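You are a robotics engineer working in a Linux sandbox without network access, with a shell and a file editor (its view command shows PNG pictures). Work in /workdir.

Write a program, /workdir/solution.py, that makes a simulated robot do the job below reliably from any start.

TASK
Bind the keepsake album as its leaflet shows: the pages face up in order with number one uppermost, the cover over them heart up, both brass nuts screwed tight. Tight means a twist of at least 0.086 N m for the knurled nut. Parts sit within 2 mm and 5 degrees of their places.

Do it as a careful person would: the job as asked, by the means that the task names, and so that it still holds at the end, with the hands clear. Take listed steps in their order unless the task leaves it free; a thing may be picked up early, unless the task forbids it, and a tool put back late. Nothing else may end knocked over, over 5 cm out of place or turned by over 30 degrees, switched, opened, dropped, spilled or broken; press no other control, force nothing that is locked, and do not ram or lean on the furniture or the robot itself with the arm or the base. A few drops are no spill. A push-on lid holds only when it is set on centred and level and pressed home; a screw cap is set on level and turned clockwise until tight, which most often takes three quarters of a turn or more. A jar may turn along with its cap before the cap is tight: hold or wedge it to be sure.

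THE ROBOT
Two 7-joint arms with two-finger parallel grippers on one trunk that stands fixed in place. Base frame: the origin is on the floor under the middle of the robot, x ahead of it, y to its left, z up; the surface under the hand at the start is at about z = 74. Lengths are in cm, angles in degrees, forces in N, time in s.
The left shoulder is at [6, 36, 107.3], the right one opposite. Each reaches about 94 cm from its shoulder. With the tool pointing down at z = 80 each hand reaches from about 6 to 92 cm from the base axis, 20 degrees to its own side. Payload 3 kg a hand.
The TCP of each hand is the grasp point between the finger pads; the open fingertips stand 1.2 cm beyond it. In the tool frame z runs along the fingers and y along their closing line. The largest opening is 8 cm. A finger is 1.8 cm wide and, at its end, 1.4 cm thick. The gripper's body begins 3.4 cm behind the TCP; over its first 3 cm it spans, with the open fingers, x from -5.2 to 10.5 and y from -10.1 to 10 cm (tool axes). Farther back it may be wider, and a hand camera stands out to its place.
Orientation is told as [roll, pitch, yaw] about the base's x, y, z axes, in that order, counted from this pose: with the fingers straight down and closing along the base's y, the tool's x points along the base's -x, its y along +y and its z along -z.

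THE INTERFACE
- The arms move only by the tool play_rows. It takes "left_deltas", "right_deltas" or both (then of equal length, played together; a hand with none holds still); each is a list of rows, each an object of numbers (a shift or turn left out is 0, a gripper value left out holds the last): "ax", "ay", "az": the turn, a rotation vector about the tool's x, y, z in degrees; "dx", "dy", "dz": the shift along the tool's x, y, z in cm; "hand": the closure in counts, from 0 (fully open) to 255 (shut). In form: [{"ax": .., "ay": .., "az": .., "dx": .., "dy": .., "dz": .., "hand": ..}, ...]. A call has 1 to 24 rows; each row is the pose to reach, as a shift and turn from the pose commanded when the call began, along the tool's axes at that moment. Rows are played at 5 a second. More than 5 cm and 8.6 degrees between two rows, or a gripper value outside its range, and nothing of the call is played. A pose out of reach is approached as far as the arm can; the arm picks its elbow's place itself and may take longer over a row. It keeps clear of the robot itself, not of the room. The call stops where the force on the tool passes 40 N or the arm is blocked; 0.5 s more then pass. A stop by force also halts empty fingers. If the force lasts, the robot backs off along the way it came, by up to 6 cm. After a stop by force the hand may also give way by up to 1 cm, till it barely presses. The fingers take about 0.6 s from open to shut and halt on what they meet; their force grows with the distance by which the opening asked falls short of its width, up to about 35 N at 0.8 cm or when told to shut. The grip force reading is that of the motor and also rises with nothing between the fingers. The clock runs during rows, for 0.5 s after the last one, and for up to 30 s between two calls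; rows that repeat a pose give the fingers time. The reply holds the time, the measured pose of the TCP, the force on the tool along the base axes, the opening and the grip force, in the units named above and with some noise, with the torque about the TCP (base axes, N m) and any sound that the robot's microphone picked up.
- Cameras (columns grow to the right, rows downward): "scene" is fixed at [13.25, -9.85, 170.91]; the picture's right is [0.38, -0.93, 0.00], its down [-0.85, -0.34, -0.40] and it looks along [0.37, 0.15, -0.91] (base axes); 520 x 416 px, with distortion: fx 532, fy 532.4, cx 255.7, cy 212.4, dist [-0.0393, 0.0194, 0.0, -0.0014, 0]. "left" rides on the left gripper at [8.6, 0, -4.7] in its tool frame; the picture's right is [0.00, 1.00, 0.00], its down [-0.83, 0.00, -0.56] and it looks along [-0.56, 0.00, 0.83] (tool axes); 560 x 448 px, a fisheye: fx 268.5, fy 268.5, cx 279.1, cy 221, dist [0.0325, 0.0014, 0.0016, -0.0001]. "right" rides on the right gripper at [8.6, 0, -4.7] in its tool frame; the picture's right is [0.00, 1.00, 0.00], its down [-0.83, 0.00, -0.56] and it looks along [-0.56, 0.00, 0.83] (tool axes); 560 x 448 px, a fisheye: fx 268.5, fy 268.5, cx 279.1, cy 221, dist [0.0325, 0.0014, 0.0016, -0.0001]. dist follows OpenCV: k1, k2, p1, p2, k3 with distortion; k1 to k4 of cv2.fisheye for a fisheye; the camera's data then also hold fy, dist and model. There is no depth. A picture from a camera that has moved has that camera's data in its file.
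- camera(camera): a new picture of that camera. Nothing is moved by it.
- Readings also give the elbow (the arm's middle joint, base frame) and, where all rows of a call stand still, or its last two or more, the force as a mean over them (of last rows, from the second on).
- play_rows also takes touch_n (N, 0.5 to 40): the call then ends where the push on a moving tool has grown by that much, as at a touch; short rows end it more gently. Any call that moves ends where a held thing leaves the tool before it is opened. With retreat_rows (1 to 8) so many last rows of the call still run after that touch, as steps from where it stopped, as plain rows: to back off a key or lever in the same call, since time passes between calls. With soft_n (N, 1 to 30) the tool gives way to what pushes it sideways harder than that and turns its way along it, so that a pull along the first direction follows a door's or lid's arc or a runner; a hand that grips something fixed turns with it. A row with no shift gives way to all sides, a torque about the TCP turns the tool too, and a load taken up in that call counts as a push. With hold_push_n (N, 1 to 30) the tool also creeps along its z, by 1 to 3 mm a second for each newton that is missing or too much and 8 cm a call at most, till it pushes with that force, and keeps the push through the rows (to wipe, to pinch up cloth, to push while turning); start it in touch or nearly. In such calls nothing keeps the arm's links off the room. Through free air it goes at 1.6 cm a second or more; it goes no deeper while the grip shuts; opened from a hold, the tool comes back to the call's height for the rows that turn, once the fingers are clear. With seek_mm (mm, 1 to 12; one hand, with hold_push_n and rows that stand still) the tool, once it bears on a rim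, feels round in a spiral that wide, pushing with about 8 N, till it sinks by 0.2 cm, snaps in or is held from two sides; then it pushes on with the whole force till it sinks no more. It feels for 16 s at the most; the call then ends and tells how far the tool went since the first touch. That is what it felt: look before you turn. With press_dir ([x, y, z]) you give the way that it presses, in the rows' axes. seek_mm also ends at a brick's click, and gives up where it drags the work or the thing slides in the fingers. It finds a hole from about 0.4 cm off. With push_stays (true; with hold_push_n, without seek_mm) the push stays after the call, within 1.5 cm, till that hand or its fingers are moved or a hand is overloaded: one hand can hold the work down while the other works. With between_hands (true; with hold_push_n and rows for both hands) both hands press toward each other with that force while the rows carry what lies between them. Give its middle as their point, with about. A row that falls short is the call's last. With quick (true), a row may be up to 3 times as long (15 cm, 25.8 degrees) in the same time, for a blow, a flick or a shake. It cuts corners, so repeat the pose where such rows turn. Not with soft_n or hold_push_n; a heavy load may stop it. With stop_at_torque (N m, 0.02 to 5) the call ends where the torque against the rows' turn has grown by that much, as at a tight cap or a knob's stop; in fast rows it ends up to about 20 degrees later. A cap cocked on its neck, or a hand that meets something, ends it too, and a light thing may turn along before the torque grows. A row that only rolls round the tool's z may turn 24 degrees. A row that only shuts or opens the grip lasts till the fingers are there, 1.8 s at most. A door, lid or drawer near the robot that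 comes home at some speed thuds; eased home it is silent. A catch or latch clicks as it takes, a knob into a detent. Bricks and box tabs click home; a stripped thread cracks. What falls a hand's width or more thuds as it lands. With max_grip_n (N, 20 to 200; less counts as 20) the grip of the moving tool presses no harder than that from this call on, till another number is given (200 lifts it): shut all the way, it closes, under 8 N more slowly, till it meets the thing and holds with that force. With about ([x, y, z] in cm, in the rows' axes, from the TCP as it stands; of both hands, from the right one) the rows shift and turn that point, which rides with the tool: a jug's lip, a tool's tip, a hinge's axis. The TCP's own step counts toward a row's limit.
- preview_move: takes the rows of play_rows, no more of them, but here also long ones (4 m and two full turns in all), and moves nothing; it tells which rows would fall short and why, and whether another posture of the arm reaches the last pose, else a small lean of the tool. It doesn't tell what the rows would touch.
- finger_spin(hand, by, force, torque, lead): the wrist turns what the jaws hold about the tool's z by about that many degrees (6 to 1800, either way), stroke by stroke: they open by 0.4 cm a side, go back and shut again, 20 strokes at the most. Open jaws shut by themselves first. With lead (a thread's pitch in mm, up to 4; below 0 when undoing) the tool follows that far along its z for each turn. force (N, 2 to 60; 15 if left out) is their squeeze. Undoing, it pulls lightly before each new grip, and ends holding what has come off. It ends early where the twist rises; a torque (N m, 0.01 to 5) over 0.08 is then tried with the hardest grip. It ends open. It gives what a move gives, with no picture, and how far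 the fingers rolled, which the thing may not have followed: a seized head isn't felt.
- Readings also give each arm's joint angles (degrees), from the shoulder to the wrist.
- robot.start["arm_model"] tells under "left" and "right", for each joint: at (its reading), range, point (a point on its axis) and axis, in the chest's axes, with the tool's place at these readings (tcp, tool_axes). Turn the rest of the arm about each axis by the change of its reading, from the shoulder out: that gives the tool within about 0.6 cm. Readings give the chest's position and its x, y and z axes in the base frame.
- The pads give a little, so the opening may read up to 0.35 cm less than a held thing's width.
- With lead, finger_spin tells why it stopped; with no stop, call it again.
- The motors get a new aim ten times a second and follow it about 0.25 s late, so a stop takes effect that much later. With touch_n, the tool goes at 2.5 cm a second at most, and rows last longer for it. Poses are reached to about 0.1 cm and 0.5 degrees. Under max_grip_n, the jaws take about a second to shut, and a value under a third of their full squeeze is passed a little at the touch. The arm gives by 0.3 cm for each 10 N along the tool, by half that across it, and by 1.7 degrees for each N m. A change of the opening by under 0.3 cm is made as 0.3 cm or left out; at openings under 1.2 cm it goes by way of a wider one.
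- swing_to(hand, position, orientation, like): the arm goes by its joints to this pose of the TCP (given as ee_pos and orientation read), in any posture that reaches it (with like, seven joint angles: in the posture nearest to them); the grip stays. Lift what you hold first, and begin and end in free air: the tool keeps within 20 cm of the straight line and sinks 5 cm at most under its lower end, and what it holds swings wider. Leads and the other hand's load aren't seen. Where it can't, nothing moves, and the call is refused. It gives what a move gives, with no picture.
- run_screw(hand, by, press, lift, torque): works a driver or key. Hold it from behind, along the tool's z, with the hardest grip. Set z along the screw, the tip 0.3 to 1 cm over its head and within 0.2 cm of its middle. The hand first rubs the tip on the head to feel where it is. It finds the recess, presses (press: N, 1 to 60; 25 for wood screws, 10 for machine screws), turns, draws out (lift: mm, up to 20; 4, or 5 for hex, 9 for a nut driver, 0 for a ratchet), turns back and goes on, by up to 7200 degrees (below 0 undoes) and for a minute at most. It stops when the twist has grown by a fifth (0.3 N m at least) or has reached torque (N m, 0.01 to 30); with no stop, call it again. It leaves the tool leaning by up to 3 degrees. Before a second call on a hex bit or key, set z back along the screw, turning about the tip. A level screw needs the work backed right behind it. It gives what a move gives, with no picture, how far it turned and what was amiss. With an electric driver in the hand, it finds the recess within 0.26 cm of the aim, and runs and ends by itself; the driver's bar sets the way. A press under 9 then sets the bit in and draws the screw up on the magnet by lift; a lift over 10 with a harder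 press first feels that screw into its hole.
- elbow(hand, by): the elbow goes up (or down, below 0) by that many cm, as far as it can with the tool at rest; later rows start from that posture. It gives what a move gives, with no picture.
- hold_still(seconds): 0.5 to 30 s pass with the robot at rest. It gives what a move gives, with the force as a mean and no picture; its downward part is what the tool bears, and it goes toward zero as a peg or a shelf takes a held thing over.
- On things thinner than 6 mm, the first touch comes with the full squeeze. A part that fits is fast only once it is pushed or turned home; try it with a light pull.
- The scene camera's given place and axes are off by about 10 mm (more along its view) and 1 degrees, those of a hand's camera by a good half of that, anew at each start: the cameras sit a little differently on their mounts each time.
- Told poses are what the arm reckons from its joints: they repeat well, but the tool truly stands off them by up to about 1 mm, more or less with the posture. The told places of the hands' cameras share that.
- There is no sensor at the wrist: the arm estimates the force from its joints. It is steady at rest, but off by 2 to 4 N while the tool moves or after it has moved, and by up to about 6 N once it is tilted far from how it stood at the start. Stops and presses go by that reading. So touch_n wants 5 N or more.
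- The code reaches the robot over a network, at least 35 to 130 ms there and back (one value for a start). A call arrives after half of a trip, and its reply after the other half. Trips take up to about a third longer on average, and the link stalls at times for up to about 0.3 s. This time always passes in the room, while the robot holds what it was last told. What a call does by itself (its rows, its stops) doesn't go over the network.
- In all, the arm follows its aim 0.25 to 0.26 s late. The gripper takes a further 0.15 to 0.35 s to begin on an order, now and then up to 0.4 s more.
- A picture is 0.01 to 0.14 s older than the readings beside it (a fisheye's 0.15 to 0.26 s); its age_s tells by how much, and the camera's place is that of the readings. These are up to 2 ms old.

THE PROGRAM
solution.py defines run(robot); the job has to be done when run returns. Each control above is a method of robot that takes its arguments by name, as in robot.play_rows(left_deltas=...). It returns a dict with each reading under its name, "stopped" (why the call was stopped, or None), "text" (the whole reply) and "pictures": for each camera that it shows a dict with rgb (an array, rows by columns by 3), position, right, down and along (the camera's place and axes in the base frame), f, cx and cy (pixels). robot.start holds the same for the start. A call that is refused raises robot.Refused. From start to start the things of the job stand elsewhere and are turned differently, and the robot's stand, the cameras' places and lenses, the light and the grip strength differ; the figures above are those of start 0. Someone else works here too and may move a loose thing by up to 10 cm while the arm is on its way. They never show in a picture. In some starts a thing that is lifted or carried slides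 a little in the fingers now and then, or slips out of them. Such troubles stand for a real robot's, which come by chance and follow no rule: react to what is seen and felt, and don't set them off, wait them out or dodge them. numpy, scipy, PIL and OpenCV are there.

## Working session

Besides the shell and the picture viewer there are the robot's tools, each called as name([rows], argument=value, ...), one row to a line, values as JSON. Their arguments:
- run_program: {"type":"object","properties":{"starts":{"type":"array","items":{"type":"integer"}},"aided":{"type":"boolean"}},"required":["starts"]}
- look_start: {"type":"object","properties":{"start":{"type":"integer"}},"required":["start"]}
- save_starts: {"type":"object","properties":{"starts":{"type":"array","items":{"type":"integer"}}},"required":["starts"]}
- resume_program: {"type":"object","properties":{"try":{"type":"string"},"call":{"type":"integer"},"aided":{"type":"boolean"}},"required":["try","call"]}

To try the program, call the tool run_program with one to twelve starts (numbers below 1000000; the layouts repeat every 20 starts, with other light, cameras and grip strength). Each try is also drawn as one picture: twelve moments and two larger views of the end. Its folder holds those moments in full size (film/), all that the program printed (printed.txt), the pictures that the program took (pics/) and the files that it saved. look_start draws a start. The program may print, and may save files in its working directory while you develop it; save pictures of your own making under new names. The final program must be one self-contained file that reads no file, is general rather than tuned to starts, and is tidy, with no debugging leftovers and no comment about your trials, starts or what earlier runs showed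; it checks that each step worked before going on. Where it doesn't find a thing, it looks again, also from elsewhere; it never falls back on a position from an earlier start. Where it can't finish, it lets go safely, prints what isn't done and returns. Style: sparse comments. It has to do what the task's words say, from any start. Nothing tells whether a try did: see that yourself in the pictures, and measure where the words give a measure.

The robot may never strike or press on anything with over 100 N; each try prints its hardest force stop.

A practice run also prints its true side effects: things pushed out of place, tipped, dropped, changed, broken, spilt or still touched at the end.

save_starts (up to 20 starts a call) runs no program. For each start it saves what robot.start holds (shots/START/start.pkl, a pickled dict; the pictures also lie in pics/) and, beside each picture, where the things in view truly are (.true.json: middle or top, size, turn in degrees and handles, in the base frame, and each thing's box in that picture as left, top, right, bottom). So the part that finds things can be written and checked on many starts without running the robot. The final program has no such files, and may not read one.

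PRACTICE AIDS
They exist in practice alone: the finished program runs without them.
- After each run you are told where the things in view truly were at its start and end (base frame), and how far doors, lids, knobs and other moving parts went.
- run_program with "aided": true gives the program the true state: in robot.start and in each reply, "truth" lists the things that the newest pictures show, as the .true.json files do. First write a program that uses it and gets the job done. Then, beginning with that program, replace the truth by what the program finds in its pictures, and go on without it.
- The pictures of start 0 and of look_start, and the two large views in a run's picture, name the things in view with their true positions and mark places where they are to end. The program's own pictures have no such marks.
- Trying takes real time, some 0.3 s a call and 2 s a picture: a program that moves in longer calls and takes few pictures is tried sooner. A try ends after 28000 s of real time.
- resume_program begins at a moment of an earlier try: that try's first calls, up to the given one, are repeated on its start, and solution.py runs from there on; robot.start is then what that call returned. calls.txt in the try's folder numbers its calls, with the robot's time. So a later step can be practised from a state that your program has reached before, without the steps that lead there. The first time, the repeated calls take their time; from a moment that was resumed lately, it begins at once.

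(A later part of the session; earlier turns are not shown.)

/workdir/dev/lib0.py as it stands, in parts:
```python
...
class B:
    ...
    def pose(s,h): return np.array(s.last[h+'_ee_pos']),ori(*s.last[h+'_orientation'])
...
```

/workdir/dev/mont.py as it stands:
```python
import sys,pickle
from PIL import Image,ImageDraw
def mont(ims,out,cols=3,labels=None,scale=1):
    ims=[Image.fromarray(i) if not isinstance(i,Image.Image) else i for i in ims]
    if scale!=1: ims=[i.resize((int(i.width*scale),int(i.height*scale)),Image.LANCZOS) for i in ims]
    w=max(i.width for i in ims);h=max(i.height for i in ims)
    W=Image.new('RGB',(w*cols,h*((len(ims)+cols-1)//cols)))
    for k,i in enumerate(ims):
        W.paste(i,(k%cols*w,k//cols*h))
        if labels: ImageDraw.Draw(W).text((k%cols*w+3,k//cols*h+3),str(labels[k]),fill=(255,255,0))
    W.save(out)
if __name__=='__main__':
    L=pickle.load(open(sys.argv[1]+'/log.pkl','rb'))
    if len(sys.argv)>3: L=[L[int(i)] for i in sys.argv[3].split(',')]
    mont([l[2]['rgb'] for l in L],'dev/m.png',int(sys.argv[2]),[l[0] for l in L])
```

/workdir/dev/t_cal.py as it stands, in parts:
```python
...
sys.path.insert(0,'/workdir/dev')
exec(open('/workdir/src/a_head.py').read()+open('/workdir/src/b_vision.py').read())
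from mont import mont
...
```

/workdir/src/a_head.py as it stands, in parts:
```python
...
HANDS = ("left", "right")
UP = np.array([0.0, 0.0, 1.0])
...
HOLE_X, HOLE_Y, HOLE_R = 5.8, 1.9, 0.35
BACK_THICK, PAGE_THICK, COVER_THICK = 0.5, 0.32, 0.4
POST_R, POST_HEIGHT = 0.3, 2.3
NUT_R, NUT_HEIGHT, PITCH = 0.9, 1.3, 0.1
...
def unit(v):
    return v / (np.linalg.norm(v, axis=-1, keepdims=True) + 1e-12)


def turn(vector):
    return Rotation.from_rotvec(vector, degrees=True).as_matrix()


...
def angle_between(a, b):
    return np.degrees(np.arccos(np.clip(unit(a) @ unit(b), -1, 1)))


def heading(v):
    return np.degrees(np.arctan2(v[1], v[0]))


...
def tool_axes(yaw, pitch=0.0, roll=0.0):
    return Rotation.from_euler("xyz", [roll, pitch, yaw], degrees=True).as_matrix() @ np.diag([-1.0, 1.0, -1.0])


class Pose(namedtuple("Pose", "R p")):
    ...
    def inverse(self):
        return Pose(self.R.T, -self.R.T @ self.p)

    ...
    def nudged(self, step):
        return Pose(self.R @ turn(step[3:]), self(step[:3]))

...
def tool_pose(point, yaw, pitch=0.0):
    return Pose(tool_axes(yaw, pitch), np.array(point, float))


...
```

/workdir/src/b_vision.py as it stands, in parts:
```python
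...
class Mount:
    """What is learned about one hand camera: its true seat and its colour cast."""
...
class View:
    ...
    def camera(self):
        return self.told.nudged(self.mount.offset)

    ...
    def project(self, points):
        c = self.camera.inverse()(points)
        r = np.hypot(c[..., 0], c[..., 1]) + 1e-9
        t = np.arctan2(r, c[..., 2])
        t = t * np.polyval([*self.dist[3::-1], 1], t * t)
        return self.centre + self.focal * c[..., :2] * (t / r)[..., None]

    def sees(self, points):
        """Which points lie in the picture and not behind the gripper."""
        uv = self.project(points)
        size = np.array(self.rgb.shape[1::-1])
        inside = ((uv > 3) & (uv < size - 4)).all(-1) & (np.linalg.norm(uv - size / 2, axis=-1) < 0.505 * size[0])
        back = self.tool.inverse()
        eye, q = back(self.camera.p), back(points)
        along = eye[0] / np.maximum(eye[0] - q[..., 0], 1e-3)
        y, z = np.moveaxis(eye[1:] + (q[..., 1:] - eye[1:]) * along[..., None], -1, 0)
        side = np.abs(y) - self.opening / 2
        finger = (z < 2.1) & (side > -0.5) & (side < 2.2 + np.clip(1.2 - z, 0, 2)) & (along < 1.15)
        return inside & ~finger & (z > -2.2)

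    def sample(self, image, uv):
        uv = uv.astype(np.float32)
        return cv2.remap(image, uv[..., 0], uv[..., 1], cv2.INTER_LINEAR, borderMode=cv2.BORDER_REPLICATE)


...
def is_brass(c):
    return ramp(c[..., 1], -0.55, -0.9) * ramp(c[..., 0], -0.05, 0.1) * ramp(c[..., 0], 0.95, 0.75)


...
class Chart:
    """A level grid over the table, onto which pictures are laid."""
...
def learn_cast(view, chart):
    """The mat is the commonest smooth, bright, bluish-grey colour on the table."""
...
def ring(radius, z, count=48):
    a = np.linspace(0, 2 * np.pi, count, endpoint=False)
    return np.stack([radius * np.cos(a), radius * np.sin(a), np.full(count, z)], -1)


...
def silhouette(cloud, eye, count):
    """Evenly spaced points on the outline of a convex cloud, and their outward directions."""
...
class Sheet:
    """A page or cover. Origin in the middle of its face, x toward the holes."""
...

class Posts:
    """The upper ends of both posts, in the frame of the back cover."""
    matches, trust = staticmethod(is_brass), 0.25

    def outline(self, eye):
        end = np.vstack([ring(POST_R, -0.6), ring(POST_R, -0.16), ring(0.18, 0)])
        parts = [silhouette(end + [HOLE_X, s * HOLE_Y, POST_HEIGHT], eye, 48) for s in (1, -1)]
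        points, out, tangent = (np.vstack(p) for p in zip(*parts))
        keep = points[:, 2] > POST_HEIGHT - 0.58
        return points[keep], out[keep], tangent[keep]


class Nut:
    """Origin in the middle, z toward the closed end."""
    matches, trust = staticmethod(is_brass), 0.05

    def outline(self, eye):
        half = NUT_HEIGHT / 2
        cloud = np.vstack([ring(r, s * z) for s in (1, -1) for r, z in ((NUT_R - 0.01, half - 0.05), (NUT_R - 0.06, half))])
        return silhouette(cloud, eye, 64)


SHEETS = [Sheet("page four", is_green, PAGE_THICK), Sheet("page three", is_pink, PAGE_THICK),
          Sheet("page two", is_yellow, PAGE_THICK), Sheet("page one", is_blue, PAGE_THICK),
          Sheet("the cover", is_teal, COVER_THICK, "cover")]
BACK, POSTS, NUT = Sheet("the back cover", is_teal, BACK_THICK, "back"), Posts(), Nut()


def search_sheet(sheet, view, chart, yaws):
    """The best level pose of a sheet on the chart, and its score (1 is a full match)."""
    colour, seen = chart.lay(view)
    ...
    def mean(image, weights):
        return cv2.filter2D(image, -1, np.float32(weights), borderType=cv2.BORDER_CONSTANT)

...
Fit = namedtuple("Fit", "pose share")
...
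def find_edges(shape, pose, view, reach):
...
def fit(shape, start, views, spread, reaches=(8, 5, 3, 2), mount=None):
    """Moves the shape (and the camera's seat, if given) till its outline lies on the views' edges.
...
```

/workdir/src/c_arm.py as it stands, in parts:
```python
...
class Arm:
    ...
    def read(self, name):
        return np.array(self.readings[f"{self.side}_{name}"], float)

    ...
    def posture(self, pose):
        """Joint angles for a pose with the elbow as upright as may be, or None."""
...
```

```bash
cd /workdir && cat > dev/off.py <<'E'
import sys,pickle,time
sys.path.insert(0,'/workdir/dev')
import glob
exec(''.join(open(f).read() for f in sorted(glob.glob('/workdir/src/*.py'))))
from mont import mont
np.set_printoptions(precision=2,suppress=True,linewidth=200)
class FakeRobot:
    def __init__(s,n): s.start=pickle.load(open(f'/workdir/shots/{n}/start.pkl','rb'))
def mk(l,m):
    c=l[1];r=l[3];o=r[c+'_orientation']
    return View(l[2],m,Pose(tool_axes(o[2],o[1],o[0]),np.array(r[c+'_ee_pos'])),r[c+'_width'])
def draw(shape,pose,v,k=2,crop=None):
    im=cv2.resize(np.uint8(255*(v.rgb/255)**0.75),None,fx=k,fy=k,interpolation=cv2.INTER_CUBIC)
    e=find_edges(shape,pose,v,2)
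    if e is not None:
        p,uv,n,w=e; q=v.project(pose(p))
        for a,b,c in zip(q,uv,w):
            cv2.circle(im,tuple(np.int32(np.round((a+.5)*k-.5))),1,(0,255,255) if c>0.3 and np.linalg.norm(a-b)<1 else (255,0,0),-1)
    else: q=v.project(pose.p[None])
    if crop: im=cv2.getRectSubPix(im,(crop[0]*k,crop[1]*k),tuple(map(float,(q.min(0)+q.max(0))/2*k)))
    return im
E
cat > /tmp/t.py <<'E'
exec(open('/workdir/dev/off.py').read())
r=FakeRobot(1); a=Arm(r,'left',dict(r.start))
for p in ((40.2,-5.6,83),(40,10,83),(45,25,77),(38,0,76.5)):
  for pitch in (0,20,40,60):
    az=heading(np.array(p)-a.shoulder)
    print(p,pitch,[a.posture(tool_pose(p,az+d,pitch)) for d in (180,90,-90)])
E
python3 /tmp/t.py
```

```text
(40.2, -5.6, 83) 0 [array([  50.58,   22.05,    0.01,  129.42,   -0.01,   28.52, -179.99]), array([ 50.58,  22.05,   0.01, 129.44,  -0.01,  28.52,  90.01]), array([ 50.58,  22.05,   0.01, 129.42,  -0.01,  28.52, -89.99])]
(40.2, -5.6, 83) 20 [array([  50.6 ,   21.55,   -0.01,  141.2 ,   -0.01,   -2.76, -179.98]), array([ 42.49,  23.3 ,   4.84, 126.71,  32.  ,  35.73,  59.27]), array([ 58.68,  23.31,  -4.83, 126.7 , -32.  ,  35.74, -59.26])]
(40.2, -5.6, 83) 40 [None, array([ 36.94,  27.3 ,   4.26, 121.42,  50.29,  52.05,  41.04]), array([ 64.23,  27.31,  -4.25, 121.4 , -50.28,  52.06, -41.04])]
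(40.2, -5.6, 83) 60 [None, array([ 31.19,  34.46,   3.68, 115.07,  59.43,  70.58,  31.74]), array([ 69.98,  34.47,  -3.66, 115.06, -59.43,  70.6 , -31.74])]
(40, 10, 83) 0 [array([  37.42,    9.56,    0.01,  150.83,   -0.01,   19.62, -179.98]), array([ 37.42,   9.55,   0.01, 150.84,  -0.01,  19.61,  90.02]), array([ 37.42,   9.56,   0.01, 150.83,  -0.01,  19.62, -89.99])]
(40, 10, 83) 20 [array([  37.44,   11.88,   -0.  ,  161.05,    0.03,  -12.93, -180.01]), array([ 31.93,  10.77,   2.82, 146.95,  41.71,  30.  ,  49.44]), array([ 42.91,  10.78,  -2.8 , 146.93, -41.71,  30.01, -49.43])]
(40, 10, 83) 40 [None, array([ 25.71,  15.12,   0.59, 141.47,  56.27,  49.08,  31.14]), array([ 49.12,  15.13,  -0.57, 141.46, -56.27,  49.09, -31.14])]
(40, 10, 83) 60 [None, array([ 18.89,  23.31,  -0.76, 135.01,  61.33,  69.19,  21.81]), array([ 55.95,  23.32,   0.77, 135.  , -61.32,  69.2 , -21.81])]
(45, 25, 77) 0 [array([  15.79,   18.96,    0.  ,  152.76,   -0.01,    8.28, -179.98]), array([ 15.79,  18.96,   0.  , 152.77,  -0.01,   8.27,  90.02]), array([ 15.79,  18.96,   0.  , 152.76,  -0.01,   8.28, -89.99])]
(45, 25, 77) 20 [array([  15.8 ,   24.97,    0.  ,  160.74,    0.02,  -25.7 , -180.  ]), array([  6.27,  19.76,   8.4 , 147.25,  52.24,  21.88,  38.15]), array([ 25.3 ,  19.76,  -8.38, 147.24, -52.24,  21.9 , -38.15])]
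(45, 25, 77) 40 [None, array([  1.69,  23.31,   3.35, 141.76,  62.36,  43.77,  21.91]), array([ 29.89,  23.32,  -3.34, 141.75, -62.35,  43.78, -21.91])]
(45, 25, 77) 60 [None, array([ -5.03,  31.32,   1.17, 134.79,  63.27,  64.97,  14.68]), array([ 36.6 ,  31.33,  -1.15, 134.78, -63.26,  64.98, -14.68])]
(38, 0, 76.5) 0 [array([  48.38,   26.1 ,    0.01,  138.59,   -0.01,   15.31, -179.98]), array([ 48.38,  26.09,   0.01, 138.6 ,  -0.01,  15.31,  90.02]), array([ 48.37,  26.1 ,   0.  , 138.59,  -0.01,  15.31, -89.99])]
(38, 0, 76.5) 20 [array([  48.39,   29.22,   -0.  ,  147.81,    0.02,  -17.03, -180.  ]), array([ 36.62,  27.24,   9.49, 134.76,  39.9 ,  24.81,  49.37]), array([ 60.12,  27.24,  -9.47, 134.75, -39.91,  24.82, -49.36])]
(38, 0, 76.5) 40 [None, array([ 32.83,  30.79,   6.01, 128.77,  56.56,  45.01,  30.15]), array([ 63.91,  30.79,  -5.98, 128.76, -56.56,  45.02, -30.14])]
(38, 0, 76.5) 60 [None, array([ 27.17,  38.17,   4.22, 121.7 ,  61.45,  65.67,  22.05]), array([ 69.56,  38.18,  -4.19, 121.69, -61.46,  65.69, -22.04])]
```

```bash
cd /workdir && cat > /tmp/t.py <<'E'
exec(open('/workdir/dev/off.py').read())
ims=[]
for s in (6,11,17,12):
    L=pickle.load(open(f'/workdir/runs/005_start{s}/log.pkl','rb'))
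    M={}
    for c in HANDS:
        m=M[c]=Mount(); v=mk([l for l in L if l[1]==c][0],m); learn_cast(v,Chart((50,0),np.array([25,50]),76.2,3))
    seen=[np.array(t['centre']) for l in L for t in l[3]['truth'] if t['name']=='knurled nut']; nuts=[]
    for n in seen:
        if all(np.linalg.norm(n-m)>1 for m in nuts): nuts.append(n)
    N=[l for l in L if l[0]=='nut']; S=[l for l in L if l[0]=='survey'][:2]
    for k,n in enumerate(nuts[:2]):
        row=[];row2=[]
        for l in S+N[4*k:4*k+4]:
            v=mk(l,M[l[1]]); uv=tuple(map(float,v.project(n)))
            a=cv2.getRectSubPix(np.uint8(v.rgb),(80,80),uv); b=cv2.getRectSubPix(np.uint8(255*is_brass(v.colour)),(80,80),uv)
            ims+= [cv2.resize(a,None,fx=2,fy=2,interpolation=cv2.INTER_CUBIC),cv2.resize(np.dstack([b]*3),None,fx=2,fy=2)]
mont(ims,'/workdir/dev/m.png',12)
E
python3 /tmp/t.py
```

```text
(no output)
```

View /workdir/dev/m.png

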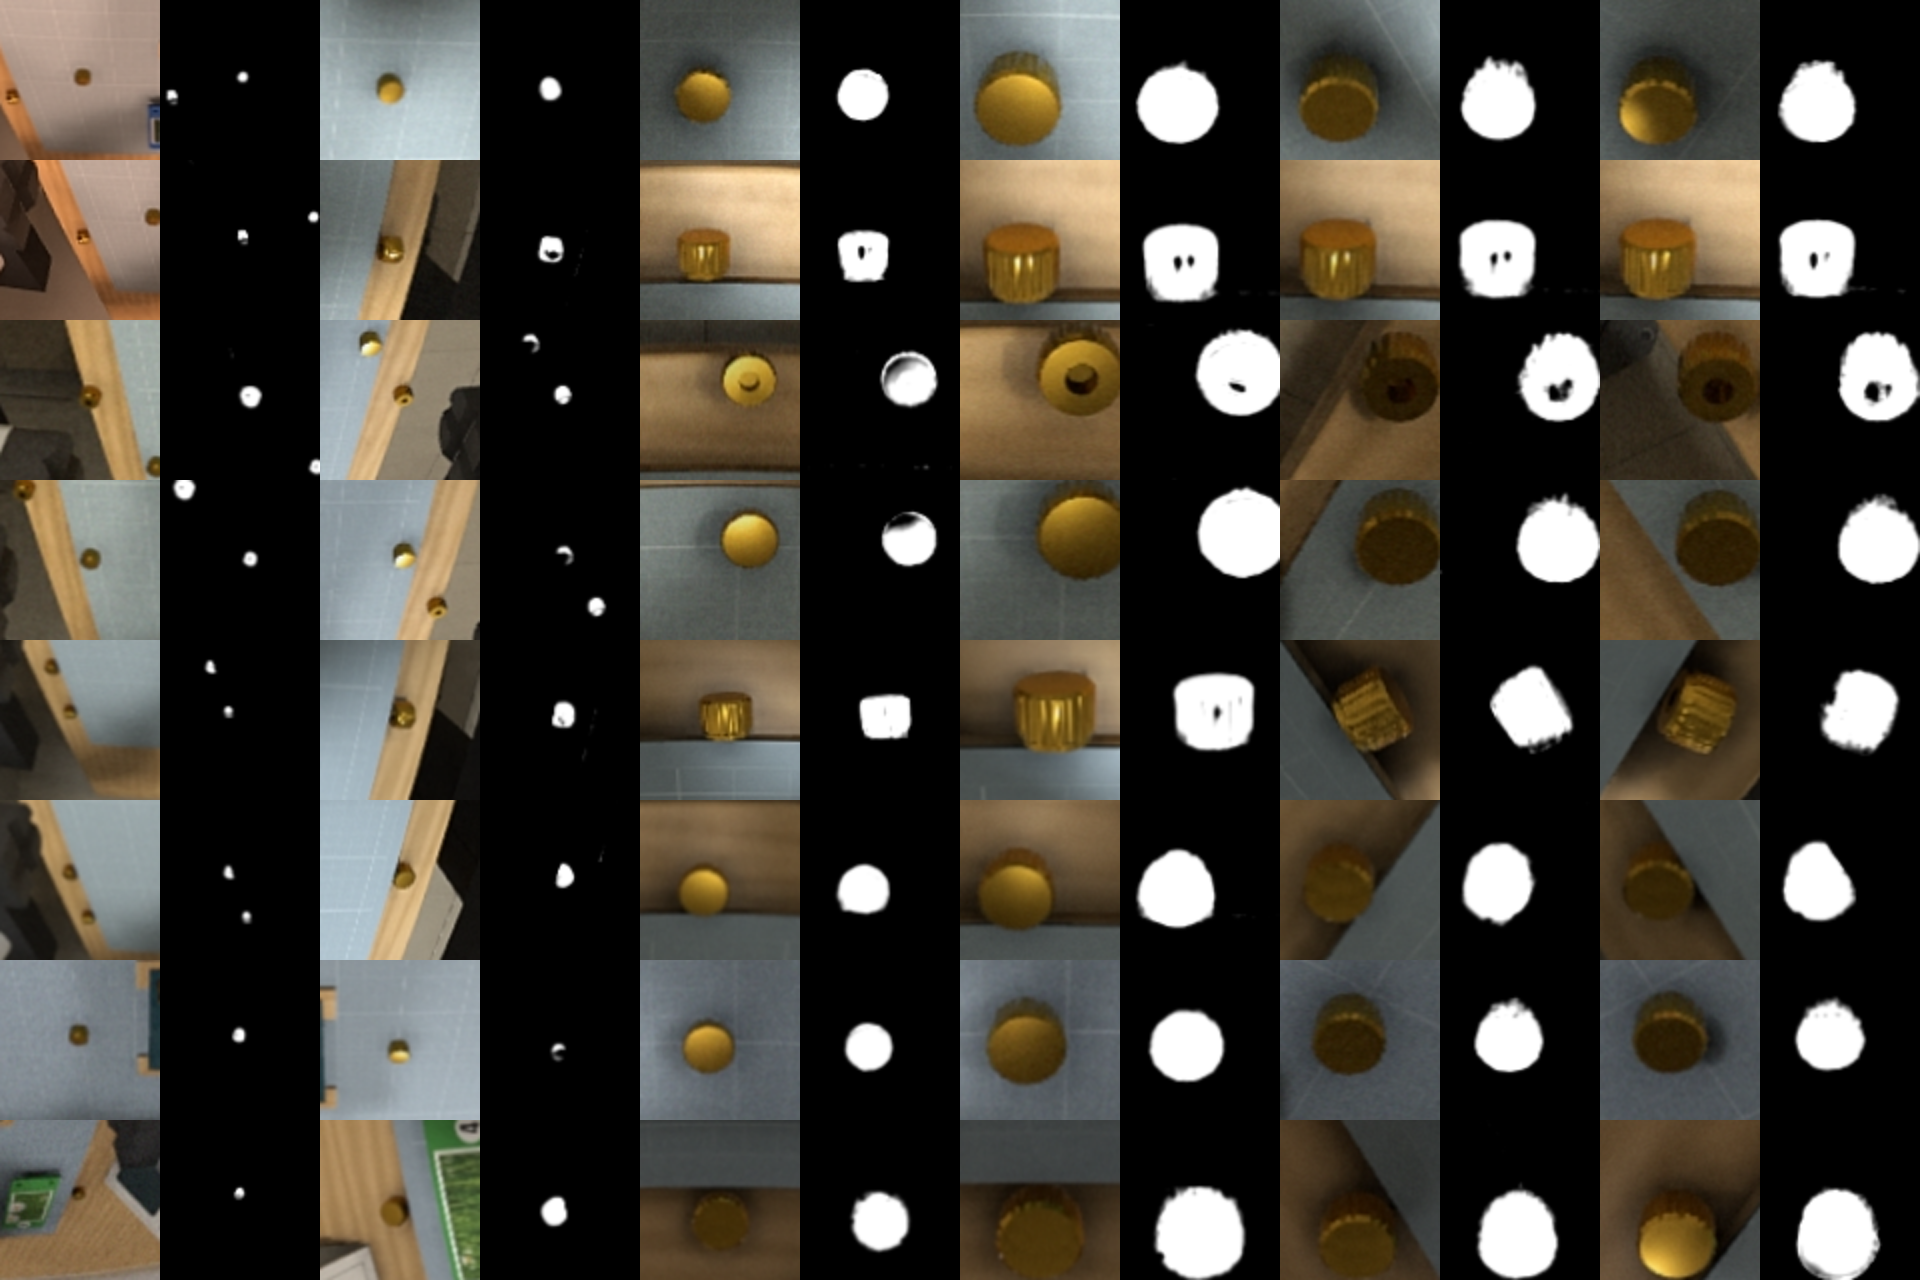

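```bash
cd /workdir && python3 - <<'E'
s=open('src/b_vision.py').read()
old=s[s.index('class Posts:'):s.index('SHEETS = [')]
new='''class Posts:
    """The upper ends of the posts on the given sides, in the frame of the back cover."""
    matches, trust = staticmethod(is_brass), 0.25

    def __init__(self, sides):
        self.tips = np.array([[HOLE_X, s * HOLE_Y, POST_HEIGHT] for s in sides])

    def outline(self, eye):
        end = np.vstack([ring(POST_R, -0.6), ring(POST_R, -0.16), ring(0.18, 0)])
        points, out, tangent = (np.vstack(p) for p in zip(*[silhouette(end + tip, eye, 48) for tip in self.tips]))
        keep = points[:, 2] > POST_HEIGHT - 0.58
        return points[keep], out[keep], tangent[keep]


class Nut:
    """Origin in the middle, z along the thread. The side mirrors what it stands on, so its foot can be left out."""
    matches, trust = staticmethod(is_brass), 0.05
    cloud = np.vstack([ring(NUT_R - inset, s * (NUT_HEIGHT / 2 - drop))
                       for s in (1, -1) for inset, drop in ((0.02, 0.1), (0.1, 0))])

    def __init__(self, lowest):
        self.lowest = lowest

    def outline(self, eye):
        points, out, tangent = silhouette(self.cloud, eye, 64)
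        keep = points[:, 2] > self.lowest
        return points[keep], out[keep], tangent[keep]


'''
s=s.replace(old,new).replace('BACK, POSTS, NUT = Sheet("the back cover", is_teal, BACK_THICK, "back"), Posts(), Nut()','''BACK = Sheet("the back cover", is_teal, BACK_THICK, "back")
POSTS, NUT, NUT_TOP = Posts((1, -1)), Nut(-NUT_HEIGHT), Nut(-0.3)''')
s+='''

def find_sheet(sheet, view, near, reach, yaws):
    """Searches one view around a pose, then fits the outline."""
    score, pose = search_sheet(sheet, view, Chart(near.p, reach + 7, near.p[2], 4), heading(near.R[:, 0]) + yaws)
    return fit(sheet, pose, [view], (1, 1, 1, 3, 3, 5), (10, 8, 5, 3, 2)) if score > 0.3 else Fit(pose, 0.0)


def calibrate(sheet, near, views):
    """Learns the camera's seat from views of one sheet at rest. Gives the sheet's fit."""
    mount = views[0].mount
    mount.offset = np.zeros(6)
    found = [(v, find_sheet(sheet, v, near, 4, np.arange(-9, 10, 3))) for v in views]
    found = [(v, v.told.inverse() @ f.pose) for v, f in found if f.share > 0.5]
    if len(found) < len(views) - 1:
        return Fit(near, 0.0)
    corners = [[x, y, 0] for x in (-6, 6) for y in (-2, 2)]

    def misses(x):
        return np.ravel([(v.told.nudged(x[6:]) @ seen)(corners) - near.nudged(x[:6])(corners) for v, seen in found])

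    x = least_squares(misses, np.zeros(12), loss="soft_l1", f_scale=0.1).x
    mount.offset = x[6:]
    pose = fit(sheet, near.nudged(x[:6]), views, (1, 1, 1, 3, 3, 5), (5, 3, 2, 2), mount).pose
    return Fit(pose, sorted(fit(sheet, pose, [v], [1e-3] * 6, (2,)).share for v in views)[0])


# ---------------------------------------------------------------- nuts in pictures

def brass_blobs(view, z):
    """The convex outlines of brass patches of about a nut's size, and their places at height z."""
    mask = cv2.morphologyEx(np.uint8(is_brass(view.colour) > 0.4), cv2.MORPH_CLOSE, np.ones((3, 3)))
    blobs = []
    for contour in cv2.findContours(mask, cv2.RETR_EXTERNAL, cv2.CHAIN_APPROX_NONE)[0]:
        hull = cv2.convexHull(contour)
        m = cv2.moments(hull)
        if m["m00"] < 12:
            continue
        ray = view.ray(np.array([m["m10"], m["m01"]]) / m["m00"])
        if ray[2] > -0.4:
            continue
        distance = (z - view.camera.p[2]) / ray[2]
        scale = distance / view.focal[0]
        sides = (np.array(cv2.minAreaRect(hull)[1]) + 1) * scale
        place = view.camera.p + distance * ray
        if sides.min() > 0.6 and 1.2 < sides.max() < 3.3 and view.sees(place):
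            blobs.append((place, hull))
    return blobs


def overlap(pose, view, hull):
    outline = cv2.convexHull(np.float32(view.project(pose(Nut.cloud))))
    hull = np.float32(hull)
    common = cv2.intersectConvexConvex(outline, hull)[0]
    return common / (cv2.contourArea(outline) + cv2.contourArea(hull) - common)


def measure_nut(views, near):
    """Fits a standing or a lying nut to views from several places. Its z points up or to either end."""
    hulls, across, places = [], [], []
    for view in views:
        blobs = [b for b in brass_blobs(view, near[2]) if np.linalg.norm(b[0] - near) < 2.2]
        if not blobs:
            return None
        place, hull = min(blobs, key=lambda b: np.linalg.norm(b[0] - near))
        ray = unit(place - view.camera.p)
        hulls.append(hull)
        across.append(np.eye(3) - np.outer(ray, ray))
        places.append(across[-1] @ place)
    middle = np.linalg.solve(sum(across) + 0.01 * np.eye(3), sum(places) + 0.01 * near)

    def score(pose):
        return np.mean([overlap(pose, view, hull) for view, hull in zip(views, hulls)])

    lying = max((Pose(turn(UP * a) @ turn([0, 90, 0]), middle) for a in range(0, 180, 10)), key=score)
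    fits = [fit(NUT_TOP, Pose(np.eye(3), middle), views, (0.3, 0.3, 0.3, 0.3, 0.3, 0.01), (7, 4, 3, 2)),
            fit(NUT, lying, views, (0.3, 0.3, 0.3, 8, 3, 0.01), (7, 4, 3, 2))]
    best = max(fits, key=lambda f: score(f.pose) + 0.3 * f.share)
    DEBUG.append([(round(score(f.pose),2), round(f.share,2)) for f in fits])
    return best if score(best.pose) > 0.6 and best.share > 0.4 else None


def hole_sign(pose, view):
    """How plainly the end that faces the camera shows the thread's hole."""
    end = np.sign(pose.inverse()(view.camera.p)[2]) * NUT_HEIGHT / 2
    rings = pose(np.array([ring(r, end, 24) for r in (0.05, 0.13, 0.21, 0.44, 0.52, 0.6)]))
    light = view.sample(view.light, view.project(rings))
    inside, outside = light[:3].mean(0), light[3:].mean(0)
    trend = 0.5 * (outside - np.roll(outside, 12)) * 0.25
    return np.sort(outside.mean() + trend - inside)[-10:].mean()
DEBUG=[]
'''
s=s.replace('''    def sees(self, points):''','''    def ray(self, uv):
        flat = (uv - self.centre) / self.focal
        r = t = np.linalg.norm(flat)
        for _ in range(5):
            t = r / np.polyval([*self.dist[3::-1], 1], t * t)
        return self.camera.R @ np.append(unit(flat) * np.sin(t), np.cos(t))

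    def sees(self, points):''')
open('src/b_vision.py','w').write(s)
E
cat > /tmp/t.py <<'E'
exec(open('/workdir/dev/off.py').read())
ims=[]
for s in (6,11,17,12):
    L=pickle.load(open(f'/workdir/runs/005_start{s}/log.pkl','rb'))
    T={t['name']:t['centre'] for l in L for t in l[3]['truth']}
    M={}
    for c,sh in (('left',SHEETS[1]),('right',SHEETS[3])):
        m=M[c]=Mount(); v=mk([l for l in L if l[1]==c][0],m); ch=Chart((50,0),np.array([25,50]),76.2,3); learn_cast(v,ch)
        t=time.time(); g=search_sheet(sh,v,ch,range(0,360,10))[1]
        f=calibrate(sh,g,[mk(l,m) for l in L if l[0]=='cal' and l[1]==c]); print(s,c,f.share,f.pose.p,m.offset,time.time()-t)
        print('  blobs',[b[0][:2] for b in brass_blobs(v,75.6)])
    pickle.dump({c:(m.offset,m.cast) for c,m in M.items()},open(f'/tmp/M{s}.pkl','wb'))
    seen=[np.array(t['centre']) for l in L for t in l[3]['truth'] if t['name']=='knurled nut']; nuts=[]
    for n in seen:
        if all(np.linalg.norm(n-m)>1 for m in nuts): nuts.append(n)
    N=[l for l in L if l[0]=='nut']
    for k,n in enumerate(nuts[:2]):
        V=[mk(l,M[l[1]]) for l in N[4*k:4*k+4]]
        for sel in ([0,1],[0,1,2,3]):
            f=measure_nut([V[i] for i in sel],np.array([n[0]+.4,n[1]-.4,75.6]))
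            print('  ',n,DEBUG[-1],f and (f.pose.p,f.pose.R[:,2],f.share))
        if f:
            print('      hole',np.array([hole_sign(f.pose,v) for v in V]),np.array([angle_between(f.pose.R[:,2],v.camera.p-f.pose.p) for v in V]))
            ims+=[draw(NUT,f.pose,v,4,(60,60)) for v in V]
mont(ims,'/workdir/dev/m.png',8)
E
python3 /tmp/t.py
```

```text
6 left 0.7352941176470589 [47.67 19.39 76.28] [ 0.04 -0.07 -0.18 -0.13 -0.26 -0.69] 1.024888277053833
  blobs [array([ 29.01, -23.5 ]), array([55.97, 13.49])]
6 right 0.9557522123893806 [ 47.64 -30.59  76.13] [ 0.28 -0.46 -0.28 -0.    0.92 -1.25] 1.039236307144165
  blobs [array([55.42, 13.47]), array([73.76, -6.07]), array([ 67.46, -10.44]), array([ 37.58, -17.62]), array([ 28.39, -25.58])]
   [ 37.8 -17.5  75.5] [(np.float64(0.72), 0.82), (np.float64(0.76), 0.34)] (array([ 37.69, -17.53,  75.44]), array([-0., -0.,  1.]), 0.8157894736842105)
   [ 37.8 -17.5  75.5] [(np.float64(0.76), 0.63), (np.float64(0.79), 0.47)] (array([ 37.75, -17.52,  75.41]), array([ 0., -0.,  1.]), 0.6291390728476821)
      hole [-0.01  0.02  0.02  0.18] [16.56 26.35 34.28 34.38]
   [ 28.1 -25.   74.9] [(np.float64(0.83), 0.66), (np.float64(0.87), 0.62)] (array([ 28.06, -25.  ,  75.01]), array([ 1.  ,  0.03, -0.04]), 0.625)
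   [ 28.1 -25.   74.9] [(np.float64(0.87), 0.65), (np.float64(0.89), 0.68)] (array([ 28.1 , -25.07,  74.69]), array([ 0.99,  0.06, -0.1 ]), 0.6796875)
      hole [0.04 0.13 0.02 0.02] [111.32 118.92 119.35 119.39]
11 left 0.803921568627451 [52.68 19.37 76.23] [-0.79  0.53  0.83  0.13 -0.27 -1.15] 1.5242257118225098
  blobs [array([36.2 , -5.39]), array([31.76,  3.82]), array([65.05, 13.36])]
11 right 0.9754901960784313 [ 52.61 -30.64  76.13] [-0.39  0.09 -0.39 -0.27  0.26 -0.36] 1.4705002307891846
  blobs [array([60.69, 13.66]), array([64.07, 13.72]), array([31.08,  1.49]), array([35.36, -5.69]), array([ 82.08, -11.33]), array([ 74.66, -15.11])]
   [30.9  3.  74.6] [(np.float64(0.84), 0.73), (np.float64(0.87), 0.56)] (array([30.75,  2.92, 74.83]), array([-0., -0.,  1.]), 0.7341772151898734)
   [30.9  3.  74.6] [(np.float64(0.89), 0.73), (np.float64(0.86), 0.44)] (array([30.87,  2.97, 74.56]), array([-0.,  0.,  1.]), 0.7272727272727273)
      hole [0.31 0.83 0.54 0.71] [11.52 18.97 27.3  28.01]
   [35.7 -5.3 75.5] [(np.float64(0.78), 0.81), (np.float64(0.8), 0.45)] (array([35.71, -5.35, 75.44]), array([0., 0., 1.]), 0.8051948051948052)
   [35.7 -5.3 75.5] [(np.float64(0.77), 0.76), (np.float64(0.81), 0.36)] (array([35.67, -5.33, 75.5 ]), array([-0., -0.,  1.]), 0.7631578947368421)
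      hole [-0.04  0.04  0.02  0.06] [12.75 20.43 30.13 30.37]
17 left 0.6341463414634146 [47.69 29.36 76.26] [ 0.27 -0.1  -1.06 -0.68  1.13 -1.02] 1.4987905025482178
  blobs [array([ 28.88, -23.47]), array([ 28.91, -13.03]), array([59.71, 23.32]), array([56.14, 23.27])]
17 right 0.9656862745098039 [ 47.68 -20.6   76.32] [-0.3   0.3  -0.24  0.14 -0.14  0.42] 1.488424301147461
  blobs [array([75.2 ,  0.19]), array([68.75, -4.74]), array([ 28.79, -14.36]), array([ 28.66, -24.24])]
   [ 28.3 -23.9  74.9] [(np.float64(0.79), 0.67), (np.float64(0.84), 0.7)] (array([ 28.29, -23.89,  74.92]), array([ 1.  ,  0.03, -0.02]), 0.703125)
   [ 28.3 -23.9  74.9] [(np.float64(0.79), 0.58), (np.float64(0.85), 0.73)] (array([ 28.28, -23.91,  74.96]), array([ 1.  ,  0.05, -0.01]), 0.734375)
      hole [ 0.08  0.04 -0.02  0.66] [104.35 111.82 104.71  75.84]
   [ 28.3 -13.7  74.6] [(np.float64(0.88), 0.8), (np.float64(0.84), 0.53)] (array([ 28.45, -13.79,  74.39]), array([-0., -0.,  1.]), 0.8026315789473685)
   [ 28.3 -13.7  74.6] [(np.float64(0.86), 0.7), (np.float64(0.85), 0.46)] (array([ 28.32, -13.75,  74.6 ]), array([-0., -0.,  1.]), 0.7019867549668874)
      hole [-0.01 -0.01  0.05  0.01] [15.17 23.66 31.18 31.51]
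12 left 0.6780487804878049 [47.7  24.39 76.28] [ 0.16  0.33 -1.17  0.23  0.44  0.44] 1.4327940940856934
  blobs [array([ 64.28, -24.11]), array([41.3 , -1.43]), array([59.68, 18.33]), array([56.11, 18.67])]
12 right 0.9557522123893806 [ 47.71 -25.58  76.2 ] [ 0.05 -0.77  0.35  0.08 -0.06 -0.17] 1.4275219440460205
  blobs [array([56.29, 18.56]), array([59.54, 18.73]), array([76.54,  0.2 ]), array([69.67, -5.19]), array([ 63.95, -26.71])]
   [41.1 -1.6 75.5] [(np.float64(0.7), 0.91), (np.float64(0.76), 0.44)] (array([41.08, -1.63, 75.64]), array([-0.,  0.,  1.]), 0.9078947368421053)
   [41.1 -1.6 75.5] [(np.float64(0.71), 0.93), (np.float64(0.76), 0.45)] (array([41.12, -1.63, 75.56]), array([-0., -0.,  1.]), 0.9337748344370861)
      hole [-0.02 -0.    0.    0.  ] [14.73 23.21 31.45 31.59]
   [ 64.4 -26.4  74.6] [(np.float64(0.91), 0.74), (np.float64(0.91), 0.51)] (array([ 64.38, -26.35,  74.6 ]), array([0., 0., 1.]), 0.7432432432432432)
   [ 64.4 -26.4  74.6] [(np.float64(0.93), 0.74), (np.float64(0.86), 0.46)] (array([ 64.41, -26.35,  74.59]), array([ 0., -0.,  1.]), 0.738255033557047)
      hole [ 0.    0.01  0.03 -0.02] [16.11 26.11 34.17 33.77]
```

View /workdir/dev/m.png

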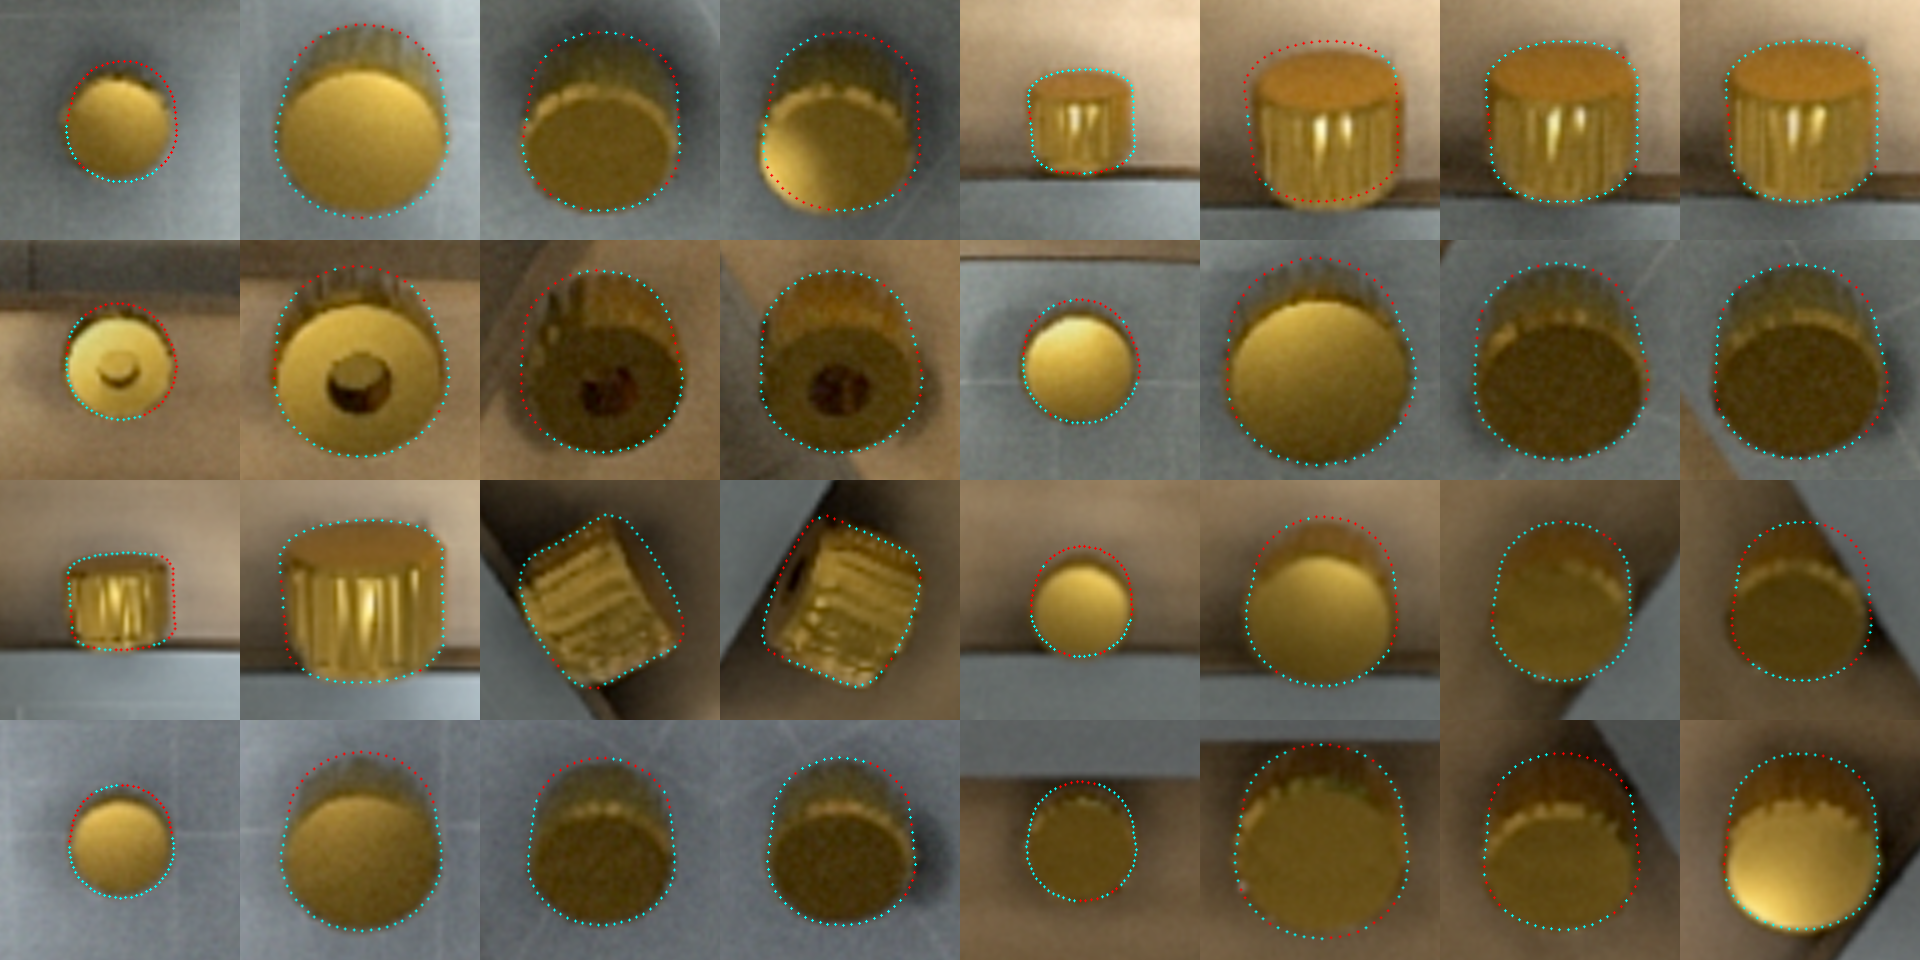

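```bash
cd /workdir && python3 - <<'E'
import pickle,sys,cv2,numpy as np
sys.path.insert(0,'dev')
from mont import mont
L=pickle.load(open('runs/003_start2/log.pkl','rb'))
print([(i,l[0]) for i,l in enumerate(L) if 'nut' in l[0] or 'spun' in l[0] or 'cover' in l[0]])
S=[l for l in L if l[0] in('nut down','nut grip','nut before','nut over','nut touch','spun','page two before','front cover low')][:9]
mont([l[2]['rgb'][30:400,110:450] for l in S],'dev/m.png',5,[l[0] for l in S],1.15)
E
```

```text
[(36, 'front cover above'), (37, 'front cover down'), (38, 'front cover grip'), (39, 'front cover lifted'), (40, 'front cover before'), (41, 'front cover over'), (42, 'front cover low'), (43, 'front cover open'), (44, 'front cover done'), (45, 'nut above'), (46, 'nut down'), (47, 'nut grip'), (48, 'nut lifted'), (49, 'nut before'), (50, 'nut over'), (51, 'nut touch'), (52, 'spun'), (53, 'spun')]
```

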